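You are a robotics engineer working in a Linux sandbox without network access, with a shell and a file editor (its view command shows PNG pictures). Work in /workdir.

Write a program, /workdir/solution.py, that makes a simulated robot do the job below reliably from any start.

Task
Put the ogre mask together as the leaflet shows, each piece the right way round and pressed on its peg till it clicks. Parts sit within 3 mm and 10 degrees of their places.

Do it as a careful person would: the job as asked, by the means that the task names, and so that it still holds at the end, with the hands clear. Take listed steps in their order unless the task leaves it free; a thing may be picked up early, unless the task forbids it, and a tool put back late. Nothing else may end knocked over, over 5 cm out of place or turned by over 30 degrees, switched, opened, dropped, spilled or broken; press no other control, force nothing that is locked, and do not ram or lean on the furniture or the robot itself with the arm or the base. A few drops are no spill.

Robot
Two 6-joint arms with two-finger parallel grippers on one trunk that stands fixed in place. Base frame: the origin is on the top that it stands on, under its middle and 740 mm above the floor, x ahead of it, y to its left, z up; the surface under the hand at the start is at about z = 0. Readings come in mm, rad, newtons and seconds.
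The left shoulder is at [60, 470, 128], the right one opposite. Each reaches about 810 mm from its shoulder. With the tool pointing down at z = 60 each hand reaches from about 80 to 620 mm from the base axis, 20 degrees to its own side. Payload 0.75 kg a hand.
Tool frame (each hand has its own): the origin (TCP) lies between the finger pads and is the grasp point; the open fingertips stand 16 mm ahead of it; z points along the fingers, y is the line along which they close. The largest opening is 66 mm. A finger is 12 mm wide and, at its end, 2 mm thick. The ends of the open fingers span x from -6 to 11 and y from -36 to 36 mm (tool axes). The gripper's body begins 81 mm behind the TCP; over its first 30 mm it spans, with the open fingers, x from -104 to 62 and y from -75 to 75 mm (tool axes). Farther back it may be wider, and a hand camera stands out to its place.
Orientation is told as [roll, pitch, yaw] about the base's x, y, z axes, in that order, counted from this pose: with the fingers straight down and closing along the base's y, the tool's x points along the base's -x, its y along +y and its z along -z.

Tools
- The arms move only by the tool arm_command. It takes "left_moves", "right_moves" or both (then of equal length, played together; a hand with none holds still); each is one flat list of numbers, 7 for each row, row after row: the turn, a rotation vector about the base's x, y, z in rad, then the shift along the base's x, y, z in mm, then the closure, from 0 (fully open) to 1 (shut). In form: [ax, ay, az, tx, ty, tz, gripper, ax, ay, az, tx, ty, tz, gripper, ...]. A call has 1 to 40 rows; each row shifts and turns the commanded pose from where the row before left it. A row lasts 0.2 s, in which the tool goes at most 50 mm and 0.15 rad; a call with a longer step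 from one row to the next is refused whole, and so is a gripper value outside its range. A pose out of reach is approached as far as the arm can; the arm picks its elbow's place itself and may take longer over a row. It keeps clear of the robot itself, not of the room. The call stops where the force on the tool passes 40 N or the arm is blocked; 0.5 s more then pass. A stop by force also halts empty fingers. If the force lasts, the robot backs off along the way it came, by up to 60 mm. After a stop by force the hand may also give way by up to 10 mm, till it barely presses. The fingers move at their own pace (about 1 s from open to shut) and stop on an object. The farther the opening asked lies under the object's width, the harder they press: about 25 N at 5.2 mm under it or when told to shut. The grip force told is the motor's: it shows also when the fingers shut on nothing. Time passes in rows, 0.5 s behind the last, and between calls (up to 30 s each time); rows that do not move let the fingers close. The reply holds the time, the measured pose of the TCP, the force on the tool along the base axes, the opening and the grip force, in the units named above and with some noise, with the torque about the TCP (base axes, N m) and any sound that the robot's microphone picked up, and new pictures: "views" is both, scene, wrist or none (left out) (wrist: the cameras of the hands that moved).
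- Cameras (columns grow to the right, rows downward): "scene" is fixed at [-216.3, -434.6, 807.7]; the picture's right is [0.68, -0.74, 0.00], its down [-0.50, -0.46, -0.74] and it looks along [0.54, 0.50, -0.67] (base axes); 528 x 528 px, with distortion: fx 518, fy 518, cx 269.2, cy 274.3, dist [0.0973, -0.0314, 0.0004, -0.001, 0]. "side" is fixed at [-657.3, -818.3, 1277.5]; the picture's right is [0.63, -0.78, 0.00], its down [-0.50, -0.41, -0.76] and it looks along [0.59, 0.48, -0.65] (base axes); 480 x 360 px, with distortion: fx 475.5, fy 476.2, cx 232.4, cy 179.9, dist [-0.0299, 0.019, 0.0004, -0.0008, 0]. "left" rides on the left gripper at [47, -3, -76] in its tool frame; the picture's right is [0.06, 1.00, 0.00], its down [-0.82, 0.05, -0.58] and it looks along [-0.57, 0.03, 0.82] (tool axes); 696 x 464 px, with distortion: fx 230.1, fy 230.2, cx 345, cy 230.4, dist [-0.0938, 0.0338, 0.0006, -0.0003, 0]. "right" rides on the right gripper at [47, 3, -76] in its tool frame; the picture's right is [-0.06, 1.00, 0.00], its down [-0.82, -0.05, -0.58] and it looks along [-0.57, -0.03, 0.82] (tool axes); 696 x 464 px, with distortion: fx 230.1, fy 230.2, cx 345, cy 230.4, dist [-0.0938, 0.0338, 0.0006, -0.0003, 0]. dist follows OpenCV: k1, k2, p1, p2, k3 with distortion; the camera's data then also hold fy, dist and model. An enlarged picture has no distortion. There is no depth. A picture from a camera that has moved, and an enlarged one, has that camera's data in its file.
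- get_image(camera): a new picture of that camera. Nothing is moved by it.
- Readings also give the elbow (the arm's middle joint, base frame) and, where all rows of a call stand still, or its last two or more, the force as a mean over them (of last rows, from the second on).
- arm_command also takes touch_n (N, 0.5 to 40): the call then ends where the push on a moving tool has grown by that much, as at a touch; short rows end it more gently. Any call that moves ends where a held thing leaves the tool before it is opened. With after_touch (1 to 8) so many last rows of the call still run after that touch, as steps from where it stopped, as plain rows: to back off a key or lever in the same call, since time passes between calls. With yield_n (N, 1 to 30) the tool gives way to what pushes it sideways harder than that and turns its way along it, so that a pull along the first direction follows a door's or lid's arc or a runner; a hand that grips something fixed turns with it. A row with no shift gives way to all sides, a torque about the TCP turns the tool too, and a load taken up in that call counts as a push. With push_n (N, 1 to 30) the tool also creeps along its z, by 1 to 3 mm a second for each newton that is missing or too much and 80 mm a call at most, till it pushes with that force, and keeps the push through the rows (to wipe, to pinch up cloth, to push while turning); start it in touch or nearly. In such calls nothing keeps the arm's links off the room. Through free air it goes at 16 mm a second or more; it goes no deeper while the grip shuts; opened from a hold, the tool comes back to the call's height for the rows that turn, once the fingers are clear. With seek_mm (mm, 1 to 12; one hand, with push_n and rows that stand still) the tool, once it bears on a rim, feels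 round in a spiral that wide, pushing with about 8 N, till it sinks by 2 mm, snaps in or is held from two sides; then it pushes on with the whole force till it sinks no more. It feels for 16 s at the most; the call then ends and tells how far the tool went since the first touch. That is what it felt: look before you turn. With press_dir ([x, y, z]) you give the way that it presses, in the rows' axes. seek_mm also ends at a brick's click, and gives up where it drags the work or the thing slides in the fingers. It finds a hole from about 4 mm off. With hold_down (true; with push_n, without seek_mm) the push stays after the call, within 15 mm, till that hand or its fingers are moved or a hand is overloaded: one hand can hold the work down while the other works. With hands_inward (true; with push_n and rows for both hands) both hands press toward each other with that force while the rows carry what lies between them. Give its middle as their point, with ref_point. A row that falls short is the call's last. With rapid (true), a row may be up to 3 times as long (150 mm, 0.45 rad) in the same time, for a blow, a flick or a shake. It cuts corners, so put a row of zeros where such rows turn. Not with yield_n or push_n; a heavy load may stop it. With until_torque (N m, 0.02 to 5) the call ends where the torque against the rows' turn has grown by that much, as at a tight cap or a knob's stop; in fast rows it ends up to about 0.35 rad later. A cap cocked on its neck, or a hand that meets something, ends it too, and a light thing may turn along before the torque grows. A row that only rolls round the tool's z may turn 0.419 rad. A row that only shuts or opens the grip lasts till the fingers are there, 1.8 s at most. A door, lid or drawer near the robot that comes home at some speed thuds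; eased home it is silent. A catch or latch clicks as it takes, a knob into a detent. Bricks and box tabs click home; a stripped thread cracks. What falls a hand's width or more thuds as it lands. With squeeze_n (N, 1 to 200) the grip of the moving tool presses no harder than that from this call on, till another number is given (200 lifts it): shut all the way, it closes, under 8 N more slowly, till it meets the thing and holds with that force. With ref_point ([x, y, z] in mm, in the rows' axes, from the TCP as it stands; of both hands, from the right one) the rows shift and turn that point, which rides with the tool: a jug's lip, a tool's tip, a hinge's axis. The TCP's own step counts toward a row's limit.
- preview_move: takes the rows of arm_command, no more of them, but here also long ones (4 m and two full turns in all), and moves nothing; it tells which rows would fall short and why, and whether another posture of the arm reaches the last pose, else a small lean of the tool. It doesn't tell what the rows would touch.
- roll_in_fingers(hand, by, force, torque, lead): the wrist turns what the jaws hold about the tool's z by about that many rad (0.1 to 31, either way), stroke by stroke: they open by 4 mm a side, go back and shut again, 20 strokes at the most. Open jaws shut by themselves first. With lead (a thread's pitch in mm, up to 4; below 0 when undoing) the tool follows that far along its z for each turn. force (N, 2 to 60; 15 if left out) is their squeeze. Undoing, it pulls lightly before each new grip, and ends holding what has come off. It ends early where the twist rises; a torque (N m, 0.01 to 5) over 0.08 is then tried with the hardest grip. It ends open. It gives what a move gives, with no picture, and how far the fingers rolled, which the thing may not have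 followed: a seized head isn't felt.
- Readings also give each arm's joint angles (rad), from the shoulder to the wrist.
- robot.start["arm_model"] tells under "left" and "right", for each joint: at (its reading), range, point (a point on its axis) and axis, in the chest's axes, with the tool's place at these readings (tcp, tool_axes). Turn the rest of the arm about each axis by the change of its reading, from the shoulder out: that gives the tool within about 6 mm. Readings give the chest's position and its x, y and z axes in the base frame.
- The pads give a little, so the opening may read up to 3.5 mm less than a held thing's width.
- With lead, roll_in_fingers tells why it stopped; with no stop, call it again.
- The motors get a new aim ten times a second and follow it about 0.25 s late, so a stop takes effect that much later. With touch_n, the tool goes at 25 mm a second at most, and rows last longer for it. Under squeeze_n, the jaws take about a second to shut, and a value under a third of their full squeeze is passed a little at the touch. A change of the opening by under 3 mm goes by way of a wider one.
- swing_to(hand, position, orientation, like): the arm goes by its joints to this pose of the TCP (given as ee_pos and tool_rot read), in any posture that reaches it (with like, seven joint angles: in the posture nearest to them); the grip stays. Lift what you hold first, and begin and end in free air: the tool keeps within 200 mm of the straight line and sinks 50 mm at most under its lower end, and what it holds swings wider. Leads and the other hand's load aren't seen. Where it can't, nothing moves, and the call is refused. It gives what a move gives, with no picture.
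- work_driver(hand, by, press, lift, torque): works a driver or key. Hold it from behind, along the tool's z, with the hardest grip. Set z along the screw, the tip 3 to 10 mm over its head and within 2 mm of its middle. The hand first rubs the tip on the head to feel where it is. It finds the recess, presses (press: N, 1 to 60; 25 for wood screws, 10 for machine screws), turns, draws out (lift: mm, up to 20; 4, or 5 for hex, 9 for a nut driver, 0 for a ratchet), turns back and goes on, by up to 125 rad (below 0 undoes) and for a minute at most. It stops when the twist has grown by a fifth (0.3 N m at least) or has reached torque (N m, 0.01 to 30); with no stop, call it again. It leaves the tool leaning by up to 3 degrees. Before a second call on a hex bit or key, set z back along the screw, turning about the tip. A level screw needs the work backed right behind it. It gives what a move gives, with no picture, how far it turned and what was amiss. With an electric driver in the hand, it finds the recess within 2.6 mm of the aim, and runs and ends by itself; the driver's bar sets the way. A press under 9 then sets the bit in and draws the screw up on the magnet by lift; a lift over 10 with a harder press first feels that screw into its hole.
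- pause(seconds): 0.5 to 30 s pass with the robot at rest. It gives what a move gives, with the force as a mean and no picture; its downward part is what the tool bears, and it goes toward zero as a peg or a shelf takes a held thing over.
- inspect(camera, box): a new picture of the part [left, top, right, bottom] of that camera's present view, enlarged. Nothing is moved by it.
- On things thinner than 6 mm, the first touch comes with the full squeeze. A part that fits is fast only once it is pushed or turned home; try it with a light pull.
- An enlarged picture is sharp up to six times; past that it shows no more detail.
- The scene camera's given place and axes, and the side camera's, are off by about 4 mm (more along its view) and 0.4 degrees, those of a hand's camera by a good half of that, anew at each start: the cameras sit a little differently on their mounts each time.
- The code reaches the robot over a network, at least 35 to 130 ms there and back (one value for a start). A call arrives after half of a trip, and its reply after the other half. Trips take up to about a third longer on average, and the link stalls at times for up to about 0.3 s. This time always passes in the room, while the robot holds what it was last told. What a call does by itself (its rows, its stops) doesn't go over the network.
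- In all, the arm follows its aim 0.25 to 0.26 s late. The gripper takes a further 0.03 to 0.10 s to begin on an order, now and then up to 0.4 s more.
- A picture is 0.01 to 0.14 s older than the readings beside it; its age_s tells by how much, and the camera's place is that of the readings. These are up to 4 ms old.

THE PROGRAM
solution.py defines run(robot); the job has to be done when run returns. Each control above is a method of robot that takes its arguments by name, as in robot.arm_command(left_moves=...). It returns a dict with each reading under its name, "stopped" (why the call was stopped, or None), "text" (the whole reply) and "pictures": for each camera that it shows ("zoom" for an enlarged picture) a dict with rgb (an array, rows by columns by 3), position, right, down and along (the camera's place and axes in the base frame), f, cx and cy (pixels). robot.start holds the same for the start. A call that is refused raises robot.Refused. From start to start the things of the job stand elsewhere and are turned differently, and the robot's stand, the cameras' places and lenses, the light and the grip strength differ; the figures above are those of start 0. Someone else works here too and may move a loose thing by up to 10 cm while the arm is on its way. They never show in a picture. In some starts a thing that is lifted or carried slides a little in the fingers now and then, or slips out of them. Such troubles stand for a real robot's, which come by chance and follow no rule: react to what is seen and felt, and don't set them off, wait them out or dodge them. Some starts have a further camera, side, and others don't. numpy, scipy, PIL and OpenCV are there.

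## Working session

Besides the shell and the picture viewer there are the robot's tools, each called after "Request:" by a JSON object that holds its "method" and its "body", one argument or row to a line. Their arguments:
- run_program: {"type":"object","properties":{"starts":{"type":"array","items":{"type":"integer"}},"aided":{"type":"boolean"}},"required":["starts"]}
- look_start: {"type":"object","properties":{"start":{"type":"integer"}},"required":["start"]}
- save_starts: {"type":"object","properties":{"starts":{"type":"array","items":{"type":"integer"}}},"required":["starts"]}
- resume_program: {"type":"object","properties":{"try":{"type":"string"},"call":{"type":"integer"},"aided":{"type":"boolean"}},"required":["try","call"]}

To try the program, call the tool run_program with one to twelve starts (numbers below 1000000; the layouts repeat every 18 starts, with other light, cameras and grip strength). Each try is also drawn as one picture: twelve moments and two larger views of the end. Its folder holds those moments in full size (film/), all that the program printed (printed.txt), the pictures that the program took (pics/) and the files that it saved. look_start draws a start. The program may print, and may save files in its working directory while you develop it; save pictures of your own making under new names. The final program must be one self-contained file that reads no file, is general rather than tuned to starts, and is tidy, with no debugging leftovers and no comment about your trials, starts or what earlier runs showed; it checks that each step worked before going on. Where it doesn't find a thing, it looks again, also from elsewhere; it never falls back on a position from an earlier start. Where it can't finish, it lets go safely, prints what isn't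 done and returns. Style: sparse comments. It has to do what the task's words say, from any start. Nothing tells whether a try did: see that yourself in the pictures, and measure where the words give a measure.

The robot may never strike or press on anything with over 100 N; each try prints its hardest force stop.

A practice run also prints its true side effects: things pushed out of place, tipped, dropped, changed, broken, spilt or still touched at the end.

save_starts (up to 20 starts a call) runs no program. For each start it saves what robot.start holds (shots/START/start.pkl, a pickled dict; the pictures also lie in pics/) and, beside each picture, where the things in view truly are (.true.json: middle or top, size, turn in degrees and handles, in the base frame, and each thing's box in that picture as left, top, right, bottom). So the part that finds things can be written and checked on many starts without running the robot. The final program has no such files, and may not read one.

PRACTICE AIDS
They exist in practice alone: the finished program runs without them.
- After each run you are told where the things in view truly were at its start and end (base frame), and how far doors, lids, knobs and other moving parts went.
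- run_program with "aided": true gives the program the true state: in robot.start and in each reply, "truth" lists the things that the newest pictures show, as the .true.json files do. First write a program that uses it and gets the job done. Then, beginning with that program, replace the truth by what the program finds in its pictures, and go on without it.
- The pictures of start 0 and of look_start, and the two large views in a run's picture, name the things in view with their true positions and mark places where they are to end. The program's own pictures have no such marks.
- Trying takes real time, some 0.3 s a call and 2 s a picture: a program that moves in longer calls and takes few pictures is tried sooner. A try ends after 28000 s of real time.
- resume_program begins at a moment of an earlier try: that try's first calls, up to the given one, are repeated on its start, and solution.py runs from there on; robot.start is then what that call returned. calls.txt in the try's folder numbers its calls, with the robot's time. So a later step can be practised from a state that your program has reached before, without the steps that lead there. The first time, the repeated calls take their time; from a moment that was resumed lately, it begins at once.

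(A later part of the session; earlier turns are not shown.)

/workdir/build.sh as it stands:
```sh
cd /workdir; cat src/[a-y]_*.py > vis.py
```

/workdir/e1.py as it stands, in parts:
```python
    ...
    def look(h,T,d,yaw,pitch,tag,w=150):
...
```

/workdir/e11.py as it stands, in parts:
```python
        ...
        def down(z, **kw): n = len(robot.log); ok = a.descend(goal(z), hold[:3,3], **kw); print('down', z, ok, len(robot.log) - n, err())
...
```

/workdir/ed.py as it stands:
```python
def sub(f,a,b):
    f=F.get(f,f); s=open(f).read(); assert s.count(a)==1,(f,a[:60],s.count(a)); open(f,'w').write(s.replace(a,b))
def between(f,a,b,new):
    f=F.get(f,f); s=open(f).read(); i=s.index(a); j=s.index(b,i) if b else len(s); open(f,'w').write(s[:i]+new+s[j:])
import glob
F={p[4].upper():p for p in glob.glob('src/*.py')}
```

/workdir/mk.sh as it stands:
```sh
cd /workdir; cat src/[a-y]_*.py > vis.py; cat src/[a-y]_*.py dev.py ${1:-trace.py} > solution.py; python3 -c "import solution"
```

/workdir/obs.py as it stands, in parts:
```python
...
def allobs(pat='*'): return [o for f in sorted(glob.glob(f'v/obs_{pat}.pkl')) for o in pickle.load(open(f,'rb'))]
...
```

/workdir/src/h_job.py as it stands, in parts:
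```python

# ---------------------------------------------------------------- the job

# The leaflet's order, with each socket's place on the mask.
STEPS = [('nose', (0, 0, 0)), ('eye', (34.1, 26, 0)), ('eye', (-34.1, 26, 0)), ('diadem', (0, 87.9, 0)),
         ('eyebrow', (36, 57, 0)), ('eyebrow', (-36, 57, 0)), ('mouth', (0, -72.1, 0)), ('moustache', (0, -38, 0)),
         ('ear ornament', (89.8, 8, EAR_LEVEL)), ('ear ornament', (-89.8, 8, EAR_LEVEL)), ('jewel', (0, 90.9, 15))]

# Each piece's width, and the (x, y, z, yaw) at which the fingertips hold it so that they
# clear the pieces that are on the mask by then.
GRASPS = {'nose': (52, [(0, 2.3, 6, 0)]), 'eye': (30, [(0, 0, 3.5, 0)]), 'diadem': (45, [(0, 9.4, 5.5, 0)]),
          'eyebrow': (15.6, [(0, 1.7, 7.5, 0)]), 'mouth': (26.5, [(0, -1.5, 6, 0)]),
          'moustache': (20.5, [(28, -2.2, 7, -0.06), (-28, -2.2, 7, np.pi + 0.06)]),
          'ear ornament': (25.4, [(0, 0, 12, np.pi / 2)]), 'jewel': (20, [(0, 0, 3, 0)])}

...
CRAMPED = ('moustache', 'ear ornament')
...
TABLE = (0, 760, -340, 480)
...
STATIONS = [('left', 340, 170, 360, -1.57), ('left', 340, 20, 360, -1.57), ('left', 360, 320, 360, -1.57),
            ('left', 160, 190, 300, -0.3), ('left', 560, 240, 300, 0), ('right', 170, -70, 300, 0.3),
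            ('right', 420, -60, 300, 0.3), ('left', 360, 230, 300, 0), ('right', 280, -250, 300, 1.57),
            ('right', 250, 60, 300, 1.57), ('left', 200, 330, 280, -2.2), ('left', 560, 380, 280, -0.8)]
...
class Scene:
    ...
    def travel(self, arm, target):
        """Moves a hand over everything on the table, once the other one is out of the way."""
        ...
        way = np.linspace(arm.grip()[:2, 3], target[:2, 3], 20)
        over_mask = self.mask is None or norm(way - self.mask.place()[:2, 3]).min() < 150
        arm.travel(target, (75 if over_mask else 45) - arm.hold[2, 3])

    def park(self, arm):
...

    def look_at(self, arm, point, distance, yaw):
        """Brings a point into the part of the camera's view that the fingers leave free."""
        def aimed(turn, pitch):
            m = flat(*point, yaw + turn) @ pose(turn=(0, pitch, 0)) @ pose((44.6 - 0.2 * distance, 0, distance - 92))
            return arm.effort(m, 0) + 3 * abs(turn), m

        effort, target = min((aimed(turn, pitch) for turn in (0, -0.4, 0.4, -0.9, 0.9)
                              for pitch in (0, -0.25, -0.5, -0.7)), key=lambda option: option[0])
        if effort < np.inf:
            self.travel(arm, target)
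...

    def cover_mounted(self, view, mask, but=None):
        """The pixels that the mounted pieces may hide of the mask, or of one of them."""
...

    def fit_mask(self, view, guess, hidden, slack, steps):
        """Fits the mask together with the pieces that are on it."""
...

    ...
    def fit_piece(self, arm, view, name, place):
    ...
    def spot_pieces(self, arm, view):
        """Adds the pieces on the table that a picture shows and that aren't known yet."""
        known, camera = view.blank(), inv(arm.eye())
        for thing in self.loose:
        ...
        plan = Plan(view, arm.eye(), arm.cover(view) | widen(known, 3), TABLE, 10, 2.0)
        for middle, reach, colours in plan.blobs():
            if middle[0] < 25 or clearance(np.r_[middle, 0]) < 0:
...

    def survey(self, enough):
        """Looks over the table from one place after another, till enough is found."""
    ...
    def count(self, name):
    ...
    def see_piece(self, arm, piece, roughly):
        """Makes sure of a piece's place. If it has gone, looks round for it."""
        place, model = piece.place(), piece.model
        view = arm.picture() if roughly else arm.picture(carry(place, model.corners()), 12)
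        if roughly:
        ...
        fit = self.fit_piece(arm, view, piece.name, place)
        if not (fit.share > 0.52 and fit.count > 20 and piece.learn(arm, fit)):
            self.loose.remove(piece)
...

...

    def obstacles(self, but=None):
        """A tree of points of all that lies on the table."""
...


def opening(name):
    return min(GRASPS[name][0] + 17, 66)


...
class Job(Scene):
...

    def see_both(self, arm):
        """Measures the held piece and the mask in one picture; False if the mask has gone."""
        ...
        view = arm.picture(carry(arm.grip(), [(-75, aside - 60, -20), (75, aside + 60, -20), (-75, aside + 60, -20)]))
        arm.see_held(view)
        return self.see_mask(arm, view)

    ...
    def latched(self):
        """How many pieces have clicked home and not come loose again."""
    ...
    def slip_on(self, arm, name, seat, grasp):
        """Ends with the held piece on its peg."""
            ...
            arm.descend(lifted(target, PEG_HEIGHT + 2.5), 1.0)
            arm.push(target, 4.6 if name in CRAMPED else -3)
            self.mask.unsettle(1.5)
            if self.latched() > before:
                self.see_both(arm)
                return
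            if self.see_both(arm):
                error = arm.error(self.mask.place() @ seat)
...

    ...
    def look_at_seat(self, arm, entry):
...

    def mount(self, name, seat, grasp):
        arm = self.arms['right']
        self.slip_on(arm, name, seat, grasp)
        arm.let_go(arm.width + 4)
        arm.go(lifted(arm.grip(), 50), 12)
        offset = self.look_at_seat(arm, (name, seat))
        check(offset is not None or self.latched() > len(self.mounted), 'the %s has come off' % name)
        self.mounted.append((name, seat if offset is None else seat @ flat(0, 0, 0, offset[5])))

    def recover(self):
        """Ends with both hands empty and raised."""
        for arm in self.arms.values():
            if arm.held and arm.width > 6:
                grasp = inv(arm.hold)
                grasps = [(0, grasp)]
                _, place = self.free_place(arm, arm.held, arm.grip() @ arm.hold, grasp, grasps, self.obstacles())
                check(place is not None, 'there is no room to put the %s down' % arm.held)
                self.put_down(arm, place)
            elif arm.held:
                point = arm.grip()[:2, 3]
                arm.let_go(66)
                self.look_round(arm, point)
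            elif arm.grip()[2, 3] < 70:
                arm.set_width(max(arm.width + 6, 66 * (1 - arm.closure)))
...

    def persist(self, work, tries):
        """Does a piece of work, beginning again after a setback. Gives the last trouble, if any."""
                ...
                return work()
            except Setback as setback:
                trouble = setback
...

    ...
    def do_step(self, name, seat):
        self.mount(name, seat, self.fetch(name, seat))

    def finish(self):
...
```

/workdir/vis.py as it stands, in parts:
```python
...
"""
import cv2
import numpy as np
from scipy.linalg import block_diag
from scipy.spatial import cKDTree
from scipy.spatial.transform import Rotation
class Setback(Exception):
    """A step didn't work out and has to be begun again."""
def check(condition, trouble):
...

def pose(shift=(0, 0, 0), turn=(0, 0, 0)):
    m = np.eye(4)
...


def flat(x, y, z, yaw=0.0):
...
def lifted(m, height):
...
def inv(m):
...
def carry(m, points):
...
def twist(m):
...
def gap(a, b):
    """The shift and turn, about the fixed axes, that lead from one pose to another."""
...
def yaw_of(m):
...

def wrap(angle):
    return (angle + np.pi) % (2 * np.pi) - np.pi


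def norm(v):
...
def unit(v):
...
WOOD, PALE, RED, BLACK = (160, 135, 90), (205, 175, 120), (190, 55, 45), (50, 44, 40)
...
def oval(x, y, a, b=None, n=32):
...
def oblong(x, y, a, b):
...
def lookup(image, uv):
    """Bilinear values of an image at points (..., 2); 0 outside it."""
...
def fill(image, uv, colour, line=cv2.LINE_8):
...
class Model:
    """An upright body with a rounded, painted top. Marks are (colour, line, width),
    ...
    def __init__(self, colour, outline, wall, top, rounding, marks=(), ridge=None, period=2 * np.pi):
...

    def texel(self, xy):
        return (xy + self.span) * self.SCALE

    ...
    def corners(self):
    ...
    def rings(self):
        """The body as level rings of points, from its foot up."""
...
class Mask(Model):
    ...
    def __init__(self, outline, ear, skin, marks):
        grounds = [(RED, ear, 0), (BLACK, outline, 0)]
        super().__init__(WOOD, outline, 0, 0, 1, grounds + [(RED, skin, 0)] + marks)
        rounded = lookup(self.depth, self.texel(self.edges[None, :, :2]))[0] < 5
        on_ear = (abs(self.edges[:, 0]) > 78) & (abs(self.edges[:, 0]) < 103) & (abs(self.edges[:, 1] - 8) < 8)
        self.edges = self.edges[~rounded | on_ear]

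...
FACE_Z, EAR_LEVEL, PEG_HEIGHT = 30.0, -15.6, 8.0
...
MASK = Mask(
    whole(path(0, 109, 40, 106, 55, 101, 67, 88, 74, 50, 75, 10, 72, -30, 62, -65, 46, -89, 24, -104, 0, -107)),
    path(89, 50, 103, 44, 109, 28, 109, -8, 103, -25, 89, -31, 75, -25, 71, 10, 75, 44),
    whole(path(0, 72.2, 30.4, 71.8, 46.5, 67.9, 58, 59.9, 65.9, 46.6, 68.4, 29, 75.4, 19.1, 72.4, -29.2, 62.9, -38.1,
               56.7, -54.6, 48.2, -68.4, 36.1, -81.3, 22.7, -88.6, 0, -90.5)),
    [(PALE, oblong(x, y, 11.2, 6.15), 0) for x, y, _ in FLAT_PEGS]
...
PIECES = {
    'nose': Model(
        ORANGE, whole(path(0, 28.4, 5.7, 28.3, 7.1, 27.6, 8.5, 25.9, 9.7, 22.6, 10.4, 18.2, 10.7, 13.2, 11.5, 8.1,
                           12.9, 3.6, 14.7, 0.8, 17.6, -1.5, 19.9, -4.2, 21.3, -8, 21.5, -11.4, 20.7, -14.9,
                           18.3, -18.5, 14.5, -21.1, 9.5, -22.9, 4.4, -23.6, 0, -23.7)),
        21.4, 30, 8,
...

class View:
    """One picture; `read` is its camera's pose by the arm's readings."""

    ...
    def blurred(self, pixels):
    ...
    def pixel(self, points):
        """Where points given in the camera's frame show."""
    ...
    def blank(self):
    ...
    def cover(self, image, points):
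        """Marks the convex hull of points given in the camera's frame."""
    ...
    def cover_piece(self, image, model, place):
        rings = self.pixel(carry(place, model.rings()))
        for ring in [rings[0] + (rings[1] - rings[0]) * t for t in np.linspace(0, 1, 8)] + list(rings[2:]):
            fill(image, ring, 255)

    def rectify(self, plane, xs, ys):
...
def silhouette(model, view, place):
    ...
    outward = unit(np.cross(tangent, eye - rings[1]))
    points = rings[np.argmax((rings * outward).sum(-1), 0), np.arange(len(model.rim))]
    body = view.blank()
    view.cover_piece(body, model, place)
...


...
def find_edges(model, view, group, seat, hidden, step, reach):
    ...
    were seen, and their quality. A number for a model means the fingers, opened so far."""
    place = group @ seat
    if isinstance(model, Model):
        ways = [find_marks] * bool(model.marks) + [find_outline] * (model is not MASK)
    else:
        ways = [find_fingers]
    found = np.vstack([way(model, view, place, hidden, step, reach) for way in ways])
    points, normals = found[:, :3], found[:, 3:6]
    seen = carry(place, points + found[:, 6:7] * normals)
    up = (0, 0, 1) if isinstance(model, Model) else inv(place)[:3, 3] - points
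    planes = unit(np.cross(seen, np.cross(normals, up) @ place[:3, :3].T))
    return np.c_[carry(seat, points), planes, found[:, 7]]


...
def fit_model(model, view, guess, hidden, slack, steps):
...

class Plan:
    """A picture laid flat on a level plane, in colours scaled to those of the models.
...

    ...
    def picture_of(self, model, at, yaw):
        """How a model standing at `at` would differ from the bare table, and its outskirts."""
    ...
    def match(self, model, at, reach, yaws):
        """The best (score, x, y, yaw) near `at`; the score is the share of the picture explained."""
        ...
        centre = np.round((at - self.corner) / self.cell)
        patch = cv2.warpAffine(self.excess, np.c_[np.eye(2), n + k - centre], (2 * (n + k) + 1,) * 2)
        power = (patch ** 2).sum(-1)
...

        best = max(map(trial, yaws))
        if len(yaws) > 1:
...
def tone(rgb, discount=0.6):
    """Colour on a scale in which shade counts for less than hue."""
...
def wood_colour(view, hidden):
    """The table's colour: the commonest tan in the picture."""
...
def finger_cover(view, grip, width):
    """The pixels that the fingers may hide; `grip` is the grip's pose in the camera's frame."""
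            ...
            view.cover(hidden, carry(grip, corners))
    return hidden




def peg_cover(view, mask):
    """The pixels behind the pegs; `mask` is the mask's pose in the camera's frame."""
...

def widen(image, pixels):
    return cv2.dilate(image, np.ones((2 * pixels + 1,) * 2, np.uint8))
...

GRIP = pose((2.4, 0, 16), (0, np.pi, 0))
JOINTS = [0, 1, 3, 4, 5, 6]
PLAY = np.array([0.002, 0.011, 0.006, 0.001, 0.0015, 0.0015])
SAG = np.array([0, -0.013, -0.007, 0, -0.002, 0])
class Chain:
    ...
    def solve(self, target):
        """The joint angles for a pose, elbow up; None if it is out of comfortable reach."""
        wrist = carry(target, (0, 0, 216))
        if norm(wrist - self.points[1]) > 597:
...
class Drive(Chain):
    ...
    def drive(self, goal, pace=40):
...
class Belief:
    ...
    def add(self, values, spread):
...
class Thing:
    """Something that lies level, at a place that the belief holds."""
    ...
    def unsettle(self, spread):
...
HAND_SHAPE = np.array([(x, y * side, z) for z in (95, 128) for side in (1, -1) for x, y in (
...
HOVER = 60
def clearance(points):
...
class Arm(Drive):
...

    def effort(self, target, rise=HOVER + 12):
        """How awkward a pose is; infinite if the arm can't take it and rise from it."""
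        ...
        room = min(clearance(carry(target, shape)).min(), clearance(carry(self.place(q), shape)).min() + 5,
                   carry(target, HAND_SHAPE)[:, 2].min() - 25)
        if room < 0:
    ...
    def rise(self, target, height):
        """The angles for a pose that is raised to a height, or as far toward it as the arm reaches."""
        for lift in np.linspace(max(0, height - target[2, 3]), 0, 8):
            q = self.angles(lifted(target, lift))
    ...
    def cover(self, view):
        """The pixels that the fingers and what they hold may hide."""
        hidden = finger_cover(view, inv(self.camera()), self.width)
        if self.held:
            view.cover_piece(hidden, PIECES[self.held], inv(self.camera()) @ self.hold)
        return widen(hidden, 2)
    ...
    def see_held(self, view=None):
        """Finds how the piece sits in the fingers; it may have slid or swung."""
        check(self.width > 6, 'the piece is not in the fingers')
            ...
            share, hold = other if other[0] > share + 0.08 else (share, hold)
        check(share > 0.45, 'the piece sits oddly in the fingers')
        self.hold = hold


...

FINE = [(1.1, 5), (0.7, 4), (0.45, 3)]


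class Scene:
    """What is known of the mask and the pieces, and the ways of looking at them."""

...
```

```bash
cd /workdir; cat > /tmp/p2.py <<'EOF'
from ed import *
sub('A',"import cv2\nimport numpy as np\nfrom scipy.linalg import block_diag\n","from functools import cached_property\n\nimport cv2\nimport numpy as np\nfrom scipy.linalg import block_diag\nfrom scipy.ndimage import gaussian_filter, map_coordinates\n")
sub('A',"def wrap(angle):",'''def tilt_of(m):
    return np.arccos(np.clip(m[2, 2], -1, 1))


def wrap(angle):''')
sub('B',"    def texel(self, xy):",'''    @cached_property
    def underside(self):
        """The flat base, which bears the same marks and the socket."""
        socket = oblong(0, 0, 7.35, 3.85) if self.period else oval(0, 0, 0.365 * self.radius)
        hollow = tuple(int(0.45 * value) for value in self.colour)
        return Model(self.colour, self.outline, 0, 0, 1, [*self.marks, (hollow, socket, 0)])

    def texel(self, xy):''')
sub('B','''        super().__init__(WOOD, outline, 0, 0, 1, grounds + [(RED, skin, 0)] + marks)
''','''        super().__init__(WOOD, outline, 0, 0, 1, grounds + [(RED, skin, 0)] + marks)
        self.skin = skin
''')
sub('D','''        for ring in [rings[0] + (rings[1] - rings[0]) * t for t in np.linspace(0, 1, 8)] + list(rings[2:]):
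            fill(image, ring, 255)
''','''        ribs = rings[:, ::3].swapaxes(0, 1)
        for patch in [*rings, *np.hstack([ribs, np.roll(ribs, 1, 0)[:, ::-1]])]:
            fill(image, patch, 255)
''')
sub('D','''    points = rings[np.argmax((rings * outward).sum(-1), 0), np.arange(len(model.rim))]
''','''    rings, outward = np.hstack([rings, rings]), np.vstack([outward, -outward])
    points = rings[np.argmax((rings * outward).sum(-1), 0), np.arange(len(outward))]
''')
between('D',"    place = group @ seat\n","    points, normals = found",'''    place = group @ seat
    eye = inv(place)[:3, 3]
    if isinstance(model, Model):
        face = model if model is MASK or eye[2] > 0 else model.underside
        ways = [(find_marks, face)] * bool(face.marks and abs(unit(eye)[2]) > 0.3)
        ways += [(find_outline, model)] * (model is not MASK)
    else:
        ways = [(find_fingers, model)]
    found = np.vstack([np.zeros((0, 8))] + [way(body, view, place, hidden, step, reach) for way, body in ways])
''')
sub('D',"else inv(place)[:3, 3] - points\n    planes","else eye - points\n    planes")
between('D',"        patch = cv2.warpAffine","        best = max(map(trial, yaws))",'''        patch, known = (cv2.warpAffine(image, np.c_[np.eye(2), n + k - centre], (2 * (n + k) + 1,) * 2)
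                        for image in (self.excess, np.float32(self.known)))
        power = (patch ** 2).sum(-1)

        def trial(yaw):
            image, outskirts = self.picture_of(model, at, yaw)
            image = np.float32(image * outskirts[..., None])
            weight = (image ** 2).sum(-1)
            shared = cv2.matchTemplate(patch, image, cv2.TM_CCORR)
            own = 0.8 * cv2.matchTemplate(known, weight, cv2.TM_CCORR) + 0.2 * weight.sum()
            there = cv2.matchTemplate(power, np.float32(outskirts), cv2.TM_CCORR)
            gain = np.clip(shared / own, 0.6, 1.3)
            explained = (2 * gain * shared - gain ** 2 * own) / np.maximum(there, 0.3 * weight.sum())
            _, score, _, spot = cv2.minMaxLoc(explained)
            return (score, *(self.corner + (centre + spot - k) * self.cell), yaw)

''')
sub('D',"    return hidden\n\n\n\n\ndef peg_cover","    return hidden\n\n\ndef peg_cover")
sub('D',"class Plan:",'''def fit_all_round(model, looks, place):
    """Refines a pose in several (view, camera's pose, hidden pixels). Gives the mean share too."""
    for slack in (4, 2.5, 1):
        fits = [fit_model(model, view, inv(eye) @ place, hidden, [slack] * 3 + [slack / 25] * 3, FINE)
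                for view, eye, hidden in looks]
        change = np.mean([twist(inv(place) @ look[1] @ fit.place) for look, fit in zip(looks, fits)], 0)
        place = place @ pose(change[:3], change[3:])
    return np.mean([fit.share for fit in fits]), place


def search_poses(model, field, corner, cell):
    """The unlike poses, the best first, in which a body lies within the positive part of a field."""
    middle = model.corners().mean(0)
    points = model.rings()[[0, 1, 5, 8], ::max(1, len(model.rim) // 32)].reshape(-1, 3) - middle
    points -= 0.8 * unit(points)
    chance = np.random.default_rng(0)
    turns = Rotation.random(300, chance)
    shifts = np.tile(corner + cell * np.argwhere(field > 0.6 * field.max()).mean(0), (300, 1))
    for stride, kept in zip(np.geomspace(8, 0.6, 24), np.geomspace(300, 24, 24).astype(int)):
        tries = 2400 // len(shifts)
        each = np.repeat(np.arange(len(shifts)), tries)
        steps = chance.normal(0, 0.6 * stride, (len(each), 6)) * (np.arange(len(each)) % tries > 0)[:, None]
        turns, shifts = Rotation.from_rotvec(steps[:, 3:] / 22) * turns[each], shifts[each] + steps[:, :3]
        cells = (turns.as_matrix() @ points.T + (shifts - corner)[..., None]).swapaxes(0, 1) / cell
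        scores = map_coordinates(gaussian_filter(field, 0.3 * stride / cell), cells, order=1, cval=-1).mean(1)
        best = scores.reshape(-1, tries).argmax(1) + tries * np.arange(len(each) // tries)
        best = best[np.argsort(-scores[best])[:kept]]
        turns, shifts = turns[best], shifts[best]
    poses = []
    for turn, shift in zip(turns.as_rotvec(), shifts):
        for flip in (0, np.pi):
            place = pose(shift, turn) @ pose(turn=(0, flip, 0)) @ pose(-middle)
            axes = slice(2 if model.period == 0 else 1, 3)
            if all(norm((place - other)[:3, axes].T).max() > 0.45 for other in poses):
                poses.append(place)
    return poses


class Plan:''')
sub('H',"FINE = [(1.1, 5), (0.7, 4), (0.45, 3)]\n\n\nclass Scene","\nclass Scene")
sub('D',"class View:","FINE = [(1.1, 5), (0.7, 4), (0.45, 3)]\n\n\nclass View:")
EOF
PYTHONPATH=. python3 /tmp/p2.py; cp vis.py v/vis_022.py; bash build.sh; python3 obs.py 022_start13 022_start14 022_start26; cat > m11.py <<'EOF'
from obs import *
import importlib.util,time,vis
sp=importlib.util.spec_from_file_location('old','v/vis_022.py'); old=importlib.util.module_from_spec(sp); sp.loader.exec_module(old)
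O=allobs('02*')
for name in PIECES:
    S=[o for o in O if o['kind'] in('table','held') and o['name']==name and o['share']>.5]; R=[]
    for o in S[::max(1,len(S)//25)]:
        r=[]
        for M in (old,vis):
            v=M.View(dict(o['pic'],rgb=cv2.imdecode(o['pic']['jpg'],1))); h=widen(finger_cover(v,inv(o['camera']),o['width']),2); t=time.time()
            f=M.fit_model(M.PIECES[name],v,o['place'],h,[6,6,3,.02,.02,.15],FINE); r.append((f,time.time()-t))
        R.append((r[0][0].share,r[1][0].share,r[0][0].count,r[1][0].count,norm((r[0][0].place-r[1][0].place)[:3,3]),r[0][1]*1e3,r[1][1]*1e3))
    print(name,np.mean(R,0),np.max(R,0)[4].round(2))
EOF
python3 m11.py
```

```text
nose [  0.91   0.91 153.82 153.82   0.   109.6  120.79] 0.0
eye [  0.9    0.9  110.07 110.07   0.    88.7   87.34] 0.0
diadem [  0.96   0.96 657.17 657.11   0.   104.98 112.11] 0.01
eyebrow [  0.87   0.87 131.85 131.85   0.    68.99  72.27] 0.0
mouth [  0.98   0.98 385.19 385.19   0.    82.    87.2 ] 0.0
moustache [  0.87   0.87 360.72 362.43   0.01  88.1   99.95] 0.11
ear ornament [  0.93   0.93 291.42 291.45   0.    74.05  77.45] 0.02
jewel [ 0.99  0.99 42.14 42.14  0.   58.49 61.32] 0.0
```

```bash
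cd /workdir; python3 - <<'EOF'
s=open('src/h_job.py').read()
i=s.index("def opening(name):"); 
open('src/h_scene.py','w').write(s[:i].rstrip()+'\n')
import os; os.remove('src/h_job.py')
open('/tmp/jobpart.py','w').write(s[i:])
EOF
cat > src/i_handling.py <<'EOF'


# ---------------------------------------------------------------- handling

def opening(name):
    return min(GRASPS[name][0] + 17, 66)


def fingers(width):
    """Points of the grip's frame that the open fingers take up, up to the height of a piece."""
    return [(x, side * (width / 2 + y), z) for side in (1, -1) for x in (-7, 7) for y, z in ((0, 0), (10, 15))]


def footprint(name, grasp):
    return carry(grasp, fingers(opening(name)))


def crowding(room):
    return (np.maximum(0, 14 - room) / 5) ** 2


def symmetries(model):
    return np.arange(0, 6.2, model.period or np.pi / 6)


def cheapest(options, default=None):
    return min(options, key=lambda option: option[0], default=default)


def holds(name):
    """The (point, closing axis, width) by which a piece can be held however it lies."""
    model, (width, [(_, y, _, yaw), *_]) = PIECES[name], GRASPS[name]
    turns = [yaw] if model.period else np.arange(12) * np.pi / 12
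    ways = [((0, y, model.wall / 2), (-np.sin(turn), np.cos(turn), 0), width) for turn in turns]
    if name == 'nose':
        ways.append(((0, -11, model.wall / 2), (1, 0, 0), 43))
    if model.period:
        ways.append(((0, y, model.top / 2), (0, 0, 1), model.top + 16 * (name == 'diadem')))
    return [(point, side * np.array(axis), width) for point, axis, width in ways for side in (1, -1)]


class Handling(Scene):
    """Picks pieces up and puts them down. `lost` is where a piece was last known to be
    that is neither on the mask nor known to lie upright on the table."""

    def __init__(self, robot):
        super().__init__(robot)
        self.misses, self.lost = [], None

    def missed(self, arm, target):
        return sum(side == arm.side and norm(gap(m, target) * (1, 1, 1, 60, 60, 60)) < 12 for side, m in self.misses)

    def pick_effort(self, arm, name, place, grasp, obstacles):
        room = obstacles.query(carry(place, footprint(name, grasp))[:, :2])[0].min()
        return arm.effort(place @ grasp) + crowding(room) + 2 * self.missed(arm, place @ grasp)

    def mounting_grasps(self, name, seat):
        """The (effort, grasp) with which the right hand could bring a piece to its seat."""
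        turns = (0, np.pi) if PIECES[name].period else (0, np.pi, 0.45, np.pi - 0.45, -0.45, np.pi + 0.45)
        turns = (0,) if name == 'moustache' else turns  # its socket has to be on the camera's side
        grasps = [flat(x, y, z, yaw + turn) for x, y, z, yaw in GRASPS[name][1] for turn in turns]
        options = [(self.arms['right'].effort(self.mask.place() @ seat @ grasp), grasp) for grasp in grasps]
        return sorted([option for option in options if option[0] < np.inf], key=lambda option: option[0])

    def plan_mounting(self, name, place, grasps, obstacles):
        """The least effort with which the right hand picks a piece up for mounting, the turn
        by which the piece's frame is to be taken, and the grasp."""
        arm, model = self.arms['right'], PIECES[name]
        return cheapest((effort + self.pick_effort(arm, name, place @ flat(0, 0, 0, turn), grasp, obstacles), turn, grasp)
                        for effort, grasp in grasps[:4 if model.period else 1] for turn in symmetries(model))

    def carrying_grasps(self, arm, piece, obstacles):
        """The (effort, grasp) with which a hand could move a piece, leaning if it has to."""
        width, [(_, y, z, yaw), *_] = GRASPS[piece.name]
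        round_one, options = not piece.model.period, []
        for turn in np.arange(0, 6.2, np.pi / 6 if round_one else np.pi):
            for pitch in (0, 0.2, -0.2, 0.4, -0.4, 0.55, -0.55):
                for roll in (0,) if round_one else (0, 0.17, -0.17, 0.33, -0.33):
                    height = max(min(z, 5), 2 + abs(np.sin(roll)) * (width / 2 + 4))
                    grasp = flat(0, y, height, yaw + turn) @ pose(turn=(roll, pitch, 0))
                    effort = self.pick_effort(arm, piece.name, piece.place(), grasp, obstacles)
                    options.append((effort + abs(roll) * width / 3, grasp))
        return sorted([option for option in options if option[0] < np.inf], key=lambda option: option[0])

    def free_place(self, arm, name, start, grasp, grasps, obstacles):
        """The (effort, place) at which a hand can best leave a piece for the right one."""
        model, right = PIECES[name], self.arms['right']
        xy = np.dstack(np.meshgrid(np.arange(90, 460, 12), np.arange(-330, 130, 12))).reshape(-1, 2)
        xy = xy[norm(xy - right.points[0, :2]) < 565]
        outline = np.vstack([model.rings()[0, ::6], footprint(name, grasp), footprint(name, grasps[0][1])])
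        options = []
        for turn in (0, -0.5, 0.5, -1.1, 1.1):
            turned = flat(0, 0, 0, yaw_of(start) + turn)
            points = carry(turned, outline) * (1, 1, 0) + np.c_[xy, 0 * xy[:, 0]][:, None]
            room = np.minimum(obstacles.query(points[..., :2])[0], clearance(points) - 25).min(1)
            wrist = np.c_[xy, np.full(len(xy), HOVER + 12)] + carry(turned @ grasp, (0, 0, WRIST))
            stretch = norm(wrist - arm.points[1])
            cost = (crowding(room - 12) + 0.5 * abs(turn) + norm(xy - start[:2, 3]) / 400
                    + np.maximum(0, np.maximum(stretch - 20, norm(xy - right.points[0, :2])) - 540) / 25
                    + np.maximum(0, 150 - norm(xy)) / 40 + 100 * (stretch > 592) + 100 * (room < 4))
            for i in np.argsort(cost)[:8:4]:
                place = flat(*xy[i], 0) @ turned
                effort = cost[i] + arm.effort(place @ grasp)
                if effort < 100:
                    options.append((effort + min(self.plan_mounting(name, place, grasps, obstacles)[0], 50), place))
        return cheapest(options, (np.inf, None))

    def take(self, arm, name, place, width):
        """Shuts the fingers on a piece."""
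        hold = inv(arm.grip()) @ place
        arm.set_width(0)
        check(arm.width > 6 and abs(arm.width - width[0]) < width[1], 'the fingers missed the %s' % name)
        arm.held, arm.hold, self.lost = name, hold, place[:2, 3]
        self.misses.pop()

    def pick(self, arm, piece, grasp):
        width = GRASPS[piece.name][0]
        self.misses.append((arm.side, piece.place() @ grasp))
        self.travel(arm, lifted(piece.place() @ grasp, HOVER))
        arm.set_width(opening(piece.name))
        self.see_piece(arm, piece, True)
        arm.go(lifted(piece.place() @ grasp, 27), 15)
        self.see_piece(arm, piece, False)
        check(arm.descend(piece.place() @ grasp, 1.2) < 3, 'the fingers came down on something')
        piece.unsettle(5)
        self.take(arm, piece.name, piece.place(), (width, 2 + 0.15 * width))
        self.loose.remove(piece)
        arm.hold = pose((0, -(arm.hold @ grasp)[1, 3], 0)) @ arm.hold
        arm.go(lifted(arm.grip(), 25), 15)
        check(arm.see_held(), 'the %s sits oddly in the fingers' % piece.name)

    def put_down(self, arm, place):
        self.travel(arm, lifted(place, 25) @ inv(arm.hold))
        seen = arm.see_held()
        height = arm.descend(lifted(place, -1), 3, 1.5)
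        name, place = arm.held, arm.grip() @ arm.hold
        self.lost = place[:2, 3]
        if seen and height < 7 and tilt_of(place) < 0.2:
            self.loose.append(Thing(self.belief, name, flat(*self.lost, 0, yaw_of(place)), 5))
            self.lost = None
        arm.let_go(arm.width + 13)
        arm.go(lifted(arm.grip(), 45), 15)

    def set_aside(self, arm):
        """Leaves the held piece, as it hangs, at a free place within the right hand's reach."""
        grip = arm.grip() if tilt_of(arm.grip()) < 0.6 else flat(*arm.grip()[:3, 3], yaw_of(arm.grip()))
        foot = carry(grip @ arm.hold, PIECES[arm.held].rings())[..., 2].min()
        across = flat(0, 0, 5, GRASPS[arm.held][1][0][3])
        level = flat(*(grip @ arm.hold)[:2, 3], foot, yaw_of(grip) - yaw_of(across))
        _, place = self.free_place(arm, arm.held, level, inv(level) @ grip, [(0, across)], self.obstacles())
        check(place is not None, 'there is no room to put the %s down' % arm.held)
        self.put_down(arm, place @ inv(level) @ grip @ arm.hold)

    def bring_near(self, piece, grasps):
        """Moves a piece to where the right hand can take it well; False if there is no such way."""
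        obstacles = self.obstacles(piece)
        for arm in self.arms.values():
            best = np.inf, None, None
            for effort, grasp in self.carrying_grasps(arm, piece, obstacles)[:8]:
                if effort + 2.5 < best[0]:
                    further, place = self.free_place(arm, piece.name, piece.place(), grasp, grasps, obstacles)
                    best = cheapest([best, (effort + further, grasp, place)])
            if best[0] < np.inf:
                self.pick(arm, piece, best[1])
                self.put_down(arm, best[2])
                check(self.lost is None, 'the %s did not come down flat' % piece.name)
                return True
        return False

    def fetch(self, name, seat):
        """Ends with a piece of this kind in the right hand, and gives the grasp."""
        grasps = self.mounting_grasps(name, seat)
        check(grasps, 'the peg for the %s is out of reach' % name)
        pieces = sorted([piece for piece in self.loose if piece.name == name], key=lambda piece: piece.place()[1, 3])
        effort, turn, grasp, piece = cheapest(
            (*self.plan_mounting(name, piece.place(), grasps, self.obstacles(piece)), piece) for piece in pieces)
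        if effort > 5 and self.bring_near(piece, grasps):
            piece = self.loose[-1]
            effort, turn, grasp = self.plan_mounting(name, piece.place(), grasps, self.obstacles(piece))
        check(effort < np.inf, 'the %s is out of reach' % name)
        self.belief.x[piece.slots[2]] += turn
        self.pick(self.arms['right'], piece, grasp)
        return grasp

    def stray_grips(self, arm, name, place):
        """The (effort, grip's pose, width) with which a hand could take a piece that lies anyhow."""
        on_table, options = self.obstacles(), []
        beside = self.obstacles(level=carry(place, (0, 0, PIECES[name].wall / 2))[2] - 4)
        for point, axis, width in holds(name):
            x, y, z = place[:3, :3] @ axis
            roll = np.clip(z, -0.25, 0.25)
            for pitch in (0, 0.3, -0.3, -0.55, 0.68) * bool(abs(z) < 0.75):
                grip = flat(*carry(place, point), np.arctan2(-x, y)) @ pose(turn=(roll, 0, 0))
                grip = grip @ pose(turn=(0, pitch, 0)) @ pose((0, 0, -4))
                tips = carry(grip, fingers(width + 12))
                grip = lifted(grip, max(0, 2 - tips[:, 2].min()))
                hand = carry(grip, HAND_SHAPE)
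                if on_table.query(hand[hand[:, 2] < 70, :2])[0].min(initial=99) > 20:
                    effort = arm.effort(grip, HOVER, 0) + crowding(beside.query(tips[:, :2])[0].min())
                    options.append((effort + 25 * abs(z - roll) + 3 * self.missed(arm, grip), grip, width))
        return [option for option in options if option[0] < np.inf]

    def righting(self, name, place, grip, width):
        """The (effort, grip's pose) at which the right hand lets go so that the piece falls on
        its base. If the hand can't lean that far, it only lays the piece ready for a leaning grasp."""
        model, hold = PIECES[name], inv(grip) @ place
        edge = (model.outline @ unit(-hold[2, :2])).max()
        lean = max(min(tilt_of(hold), 0.6), tilt_of(hold) + 0.2 - np.arctan2(edge, 0.45 * model.top))
        if lean < 1.7:
            options = [(lean, pose(turn=(lean, 0, 0)) @ flat(0, 0, 0, np.arctan2(*hold[:2, 2])))]
        else:
            turned = [flat(0, 0, 0, yaw - yaw_of(grip)) @ pose(-grip[:3, 3]) @ grip for yaw in (1.57, -1.57)]
            options = [(40 + 10 * (m @ hold)[1, 2], m) for m in turned]
        results = []
        for effort, m in options:
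            touching = -carry(m @ hold, model.rings())[..., 2].min()
            height = max(touching, 10 - carry(m, HAND_SHAPE)[:, 2].min(), 2 - carry(m, fingers(width + 12))[:, 2].min())
            m = pose((320, min(-380, self.mask.place()[1, 3] - 240), height)) @ m
            results.append((effort + (height - touching) / 15 + self.arms['right'].effort(m, HOVER, -10) / 4, m))
        return cheapest(results)

    def move_stray(self, arm, name, place):
        """One move toward getting a fallen piece upright: the left hand brings it near, the right turns it."""
        options = self.stray_grips(arm, name, place)
        if arm.side == 'right':
            plans = [self.righting(name, place, grip, width) for _, grip, width in options]
            options = [(effort + further, grip, width, end) for (effort, grip, width), (further, end) in zip(options, plans)]
        effort, grip, width, *end = cheapest(options, (np.inf, None, None))
        check(effort < np.inf, 'the fallen %s is out of reach' % name)
        self.misses.append((arm.side, grip))
        self.travel(arm, lifted(grip, 45))
        arm.set_width(width + 12)
        arm.go(lifted(grip, 22), 15)
        check(arm.descend(grip, 1.5) < 6, 'the fingers came down on something')
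        self.take(arm, name, place, (width, 20))
        arm.go(lifted(arm.grip(), 30), 15)
        if not end:
            return self.set_aside(arm)
        self.travel(arm, lifted(end[0], 25))
        arm.descend(end[0] @ arm.hold, 4, 2)
        self.lost = end[0][:2, 3]
        arm.let_go(width + 12)
        arm.go(lifted(arm.grip() @ pose((0, 0, 35)), 10), 15)

    def retrieve(self, name, seat):
        """Finds a lost piece and lays it upright on the table, unless it sits on its peg: True then."""
        for _ in range(6):
            near, self.lost = self.lost, None
            arm, place = self.find_stray(name, near)
            offset = inv(self.mask.place() @ seat) @ place
            if norm(offset[:2, 3]) < 3.5 and offset[2, 3] < 6 and tilt_of(offset) < 0.2:
                return True
            if tilt_of(place) < 0.15 and place[2, 3] < 4:
                self.loose.append(Thing(self.belief, name, flat(*place[:2, 3], 0, yaw_of(place)), 5))
                return False
            self.lost = place[:2, 3]
            self.move_stray(arm, name, place)
            if self.lost is None:
                return False
        raise Setback('the %s cannot be laid upright' % name)
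EOF
python3 - <<'EOF'
s=open('/tmp/jobpart.py').read()
body=s[s.index("    def see_both(self, arm):"):]
head='''

# ---------------------------------------------------------------- the job

class Job(Handling):
    """The left hand brings far pieces within the right hand's reach; that one mounts them."""

    def __init__(self, robot):
        super().__init__(robot)
        self.troubles, self.unheard = (Setback, robot.Refused, np.linalg.LinAlgError), 0

'''
open('/workdir/src/j_job.py','w').write(head+body)
EOF
cat > /tmp/p3.py <<'EOF'
from ed import *
sub('H',"# ---------------------------------------------------------------- the job","# ---------------------------------------------------------------- the scene")
sub('H',"'eye': (30, [(0, 0, 3.5, 0)])","'eye': (30, [(0, 0, 4.2, 0)])")
sub('H',"'mouth': (26.5, [(0, -1.5, 6, 0)])","'mouth': (26.5, [(0, -1.5, 6.5, 0)])")
sub('H',"[(28, -2.2, 7, -0.06), (-28, -2.2, 7, np.pi + 0.06)]","[(28, -2.2, 8, -0.06), (-28, -2.2, 8, np.pi + 0.06)]")
sub('H',"(20, [(0, 0, 3, 0)])","(20, [(0, 0, 3.5, 0)])")
sub('H','''        over_mask = self.mask is None or norm(way - self.mask.place()[:2, 3]).min() < 150
        arm.travel(target, (75 if over_mask else 45) - arm.hold[2, 3])
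''','''        way = np.c_[way, np.zeros(len(way))]
        foot, reach = 0, 50
        if arm.held:
            points = carry(arm.grip() @ arm.hold, PIECES[arm.held].rings()) - arm.grip()[:3, 3]
            foot, reach = points[..., 2].min(), max(norm(points[..., :2]).max(), 30) + 10
        over_mask = self.mask is None or self.obstacles(level=25).query(way[:, :2])[0].min() < reach
        arm.travel(target, (75 if over_mask else 45) - foot)
'''.replace("        way = np.c_[way, np.zeros(len(way))]\n","").replace("way[:, :2]","way"))
sub('H',"def look_at(self, arm, point, distance, yaw):","def look_at(self, arm, point, distance, yaw, aside=0):")
sub('H',"m = flat(*point, yaw + turn) @ pose(turn=(0, pitch, 0)) @ pose((44.6 - 0.2 * distance, 0, distance - 92))","m = flat(*point, yaw + turn) @ pose(turn=(0, pitch, 0)) @ pose((44.6 - distance / 5, aside, distance - 92))")
sub('H','''        effort, target = min((aimed(turn, pitch) for turn in (0, -0.4, 0.4, -0.9, 0.9)
                              for pitch in (0, -0.25, -0.5, -0.7)), key=lambda option: option[0])
''','''        effort, target = cheapest(aimed(turn, pitch) for turn in (0, -0.4, 0.4, -0.9, 0.9)
                                  for pitch in (0, -0.25, -0.5, -0.7))
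''')
sub('H',"    def fit_mask(self, view",'''    def cover_known(self, arm, view):
        """The pixels that the fingers and the known pieces may hide."""
        camera = inv(arm.eye())
        known = self.cover_mounted(view, camera @ self.mask.place())
        for thing in self.loose:
            view.cover_piece(known, thing.model, camera @ thing.place())
        return arm.cover(view) | widen(known, 3)

    def fit_mask(self, view''')
between('H',"        known, camera = view.blank(), inv(arm.eye())","        for middle, reach, colours in plan.blobs",'''        hidden = self.cover_known(arm, view) | mask_cover(view, inv(arm.eye()) @ self.mask.place())
        plan = Plan(view, arm.eye(), hidden, TABLE, 10, 2.0)
''')
between('H',"        place, model = piece.place(), piece.model\n","        if not (fit.share > 0.52",'''        model, guesses = piece.model, [piece.place()]
        view = arm.picture() if roughly else arm.picture(carry(piece.place(), model.corners()), 12)
        if roughly:
            x, y = piece.place()[:2, 3]
            plan = Plan(view, arm.eye(), arm.cover(view), (x - 120, x + 120, y - 120, y + 120), 10, 1.5)
            turns = np.linspace(-0.24, 0.24, 5) if model.period else np.zeros(1)
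            _, x, y, yaw = plan.match(model, np.array([x, y]), 25, yaw_of(piece.place()) + turns)
            guesses.append(flat(x, y, 0, yaw))
        fit = max((self.fit_piece(arm, view, piece.name, guess) for guess in guesses), key=lambda fit: fit.count)
''')
between('H',"    def obstacles(self",None,'''    def odd_spot(self, arm, view, name, wood, refuted):
        """The point that most looks like an unknown piece of this colour, or None."""
        camera = inv(arm.eye())
        points = np.dstack([*np.meshgrid(np.arange(0, 760, 4.0), np.arange(-620, 520, 4.0)), np.full((285, 190), 8.0)])
        points[..., 2] += FACE_Z * (lookup(MASK.depth, MASK.texel(carry(inv(self.mask.place()), points)[..., :2])) > 0)
        odd = evidence(view, wood, [PIECES[name].colour], camera @ self.mask.place(), self.cover_known(arm, view))
        seen = carry(camera, points)
        score = lookup(cv2.GaussianBlur(np.maximum(odd, 0), (0, 0), 3), view.pixel(seen))
        score *= (clearance(points) > 8) * np.clip(2.6 - norm(seen) / 250, 0, 1)
        for point in refuted:
            score *= norm(points - point) > 45
        return points.reshape(-1, 3)[score.argmax()] if score.max() > 0.35 else None

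    def study(self, arm, name, point, wood):
        """The pose of a piece that lies anyhow near a point, from views all round it; None if it isn't there."""
        model, looks, votes = PIECES[name], [], []
        reach = model.radius + 25
        corner = np.r_[point[:2] - reach, -2]
        grid = corner + 1.5 * np.stack(np.indices((int(reach / 0.75),) * 2 + (56,)), -1)
        bearing = np.arctan2(*(point - arm.points[0])[1::-1])
        for turn, aside in ((-0.7, 105), (0.7, 105), (0.7, -105), (-0.7, -105)):
            if self.look_at(arm, point, 175, bearing + turn, aside) or self.look_at(arm, point, 175, bearing, aside / 2):
                view = arm.picture([point], reach)
                camera, hidden = inv(arm.eye()), self.cover_known(arm, view)
                odd = evidence(view, wood, [model.colour] + [mark[0] for mark in model.marks],
                               camera @ self.mask.place(), hidden)
                looks.append((view, arm.eye(), hidden))
                votes.append(lookup(odd, view.pixel(carry(camera, grid))))
        if len(looks) < 2:
            return None
        field = (np.mean(votes, 0) + np.min(votes, 0)) / 2
        if field.max() < 0.2:
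            return None
        share, place = max((fit_all_round(model, looks, guess) for guess in search_poses(model, field, corner, 1.5)[:6]),
                           key=lambda result: result[0])
        return place if share > 0.45 else None

    def find_stray(self, name, near):
        """Looks for a piece that has fallen, first near a point. Gives the hand to take it with, and its pose."""
        nearer = lambda xy: 'right' if norm(xy - self.arms['right'].points[0, :2]) < 570 else 'left'
        stations = [] if near is None else [(nearer(near), *near, 300, yaw) for yaw in (1.4, -1.4)]
        refuted = []
        for side, x, y, distance, yaw in stations + STATIONS:
            arm = self.arms[side]
            if self.look_at(arm, (x, y, 0), distance, yaw):
                view = arm.picture()
                wood = wood_colour(view, arm.cover(view))
                point = self.odd_spot(arm, view, name, wood, refuted)
                if point is not None:
                    arm = self.arms[nearer(point[:2])]
                    place = self.study(arm, name, point, wood)
                    if place is not None:
                        return arm, place
                    refuted.append(point)
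        raise Setback('no %s is to be seen' % name)

    def obstacles(self, but=None, level=0):
        """A tree of the points, seen from above, of all that stands higher than a level."""
        face, ears = ([np.c_[size * outline, np.full(len(outline), z)] for size in (0.3, 0.55, 0.8, 1)]
                      for outline, z in ((MASK.rim[::4], 0), (oval(0, 10, 109, 50, 60), EAR_LEVEL)))
        pegs = [np.add(socket, [(-5, 0, PEG_HEIGHT), (5, 0, PEG_HEIGHT)]) for _, socket in STEPS]
        mounted = [carry(seat, PIECES[name].rings()[[1, 8], ::4]).reshape(-1, 3) for name, seat in self.mounted]
        points = [carry(self.mask.place(), np.vstack(face + ears + pegs + mounted))]
        points += [carry(piece.place(), piece.model.rings()[1, ::4]) for piece in self.loose if piece is not but]
        points = np.vstack(points)
        return cKDTree(points[points[:, 2] > min(level, 45), :2])
''')
sub('I','''def cheapest(options, default=None):
    return min(options, key=lambda option: option[0], default=default)


''','')
sub('A',"def pose(shift",'''def cheapest(options, default=None):
    return min(options, key=lambda option: option[0], default=default)


def pose(shift''')
sub('D',"def widen(image",'''def mask_cover(view, mask):
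    hidden = view.blank()
    for outline, top in ((MASK.outline, 0), (oblong(0, 10, 109, 40), EAR_LEVEL)):
        view.cover(hidden, carry(mask, np.vstack([np.c_[outline, np.full(len(outline), z)] for z in (top, -FACE_Z)])))
    return widen(hidden, 3)


def evidence(view, wood, colours, mask, hidden):
    """From -1 to 1, how much more each pixel looks like these colours than like the table or the mask."""
    hue, skin = tone(view.blurred(0.7) * WOOD / wood), view.blank()
    fill(skin, view.pixel(carry(mask, 0.95 * MASK.skin @ np.eye(2, 3))), 255)
    own, table, face, hair = (np.min([norm(hue - tone(colour)) for colour in set(group)], 0)
                              for group in (colours, [WOOD], [RED, PALE], [RED, BLACK, WOOD]))
    behind = np.where(skin, face, np.where(mask_cover(view, mask), hair, table))
    return np.float32(np.clip((behind - own) / 0.15, -1, 1) * (hidden == 0))


def widen(image''')
sub('E',"GRIP = pose((2.4, 0, 16), (0, np.pi, 0))\n","GRIP = pose((2.4, 0, 16), (0, np.pi, 0))\nWRIST = 216\n")
sub('E',"carry(target, (0, 0, 216))","carry(target, (0, 0, WRIST))")
sub('G',"def effort(self, target, rise=HOVER + 12):","def effort(self, target, rise=HOVER + 12, floor=25):")
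sub('G',"carry(target, HAND_SHAPE)[:, 2].min() - 25)","carry(target, HAND_SHAPE)[:, 2].min() - floor)")
sub('G',"        for lift in np.linspace(max(0, height - target[2, 3]), 0, 8):","        lowest = min(target[2, 3], carry(target, HAND_SHAPE)[:, 2].min() - 10)\n        for lift in np.linspace(max(0, height - lowest), 0, 8):")
sub('G','''"""Finds how the piece sits in the fingers; it may have slid or swung."""''','''"""Finds how the piece sits in the fingers, for it may have slid or swung. False if that isn't clear."""''')
sub('G','''        check(share > 0.45, 'the piece sits oddly in the fingers')
        self.hold = hold
''','''        self.hold = hold if share > 0.45 else self.hold
        return share > 0.45
''')
sub('G',"self.width)\n\n        swings","self.width)\n        swings")
sub('J',"        arm.see_held(view)\n","        check(arm.see_held(view), 'the %s sits oddly in the fingers' % arm.held)\n")
sub('J','''            arm.push(target, 4.6 if name in CRAMPED else -3)
            self.mask.unsettle(1.5)
            if self.latched() > before:
                self.see_both(arm)
                return
''','''            arm.push(target, 4.9 if name in CRAMPED or inv(arm.hold)[2, 3] < 1.2 else -3)
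            self.mask.unsettle(1.5)
            if self.latched() > before:
                return
''')
between('J',"    def mount(self","    def persist(self",'''    def mount(self, name, seat, grasp):
        arm = self.arms['right']
        self.slip_on(arm, name, seat, grasp)
        self.lost = (self.mask.place() @ seat)[:2, 3]
        arm.let_go(arm.width + 3.5)
        arm.go(lifted(arm.grip(), 50), 12)
        offset = self.look_at_seat(arm, (name, seat))
        check(offset is not None or self.latched() > len(self.mounted), 'the %s has come off' % name)
        self.mounted.append((name, seat if offset is None else seat @ flat(0, 0, 0, offset[5])))
        self.lost = None

    def recover(self):
        """Ends with both hands empty and raised."""
        for arm in self.arms.values():
            if arm.held and arm.width > 6 and self.latched() <= len(self.mounted):
                self.set_aside(arm)
            elif arm.held:
                self.lost = arm.grip()[:2, 3]
            if arm.grip()[2, 3] < 75 or arm.held:
                arm.let_go(max(arm.width + 4, 66 * (1 - arm.closure)))
                arm.drive(arm.rise(arm.grip(), 85), 15)

''')
sub('J',"except Setback as setback:","except self.troubles as setback:")
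sub('J',"        self.mount(name, seat, self.fetch(name, seat))\n",'''        self.survey(lambda: self.lost is not None or self.count(name))
        if (self.lost is not None or not self.count(name)) and self.retrieve(name, seat):
            self.mounted.append((name, seat))
        else:
            self.mount(name, seat, self.fetch(name, seat))
''')
EOF
PYTHONPATH=. python3 /tmp/p3.py; bash mk.sh; grep -n "def look_at" -A14 src/h_scene.py | head -20
```

```text
56:    def look_at(self, arm, point, distance, yaw, aside=0):
57-        """Brings a point into the part of the camera's view that the fingers leave free."""
58-        def aimed(turn, pitch):
59-            m = flat(*point, yaw + turn) @ pose(turn=(0, pitch, 0)) @ pose((44.6 - distance / 5, aside, distance - 92))
60-            return arm.effort(m, 0) + 3 * abs(turn), m
61-
62-        effort, target = cheapest(aimed(turn, pitch) for turn in (0, -0.4, 0.4, -0.9, 0.9)
63-                                  for pitch in (0, -0.25, -0.5, -0.7))
64-        if effort < np.inf:
65-            self.travel(arm, target)
66-        return effort < np.inf
67-
68-    def cover_mounted(self, view, mask, but=None):
69-        """The pixels that the mounted pieces may hide of the mask, or of one of them."""
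70-        hidden = view.blank()
```

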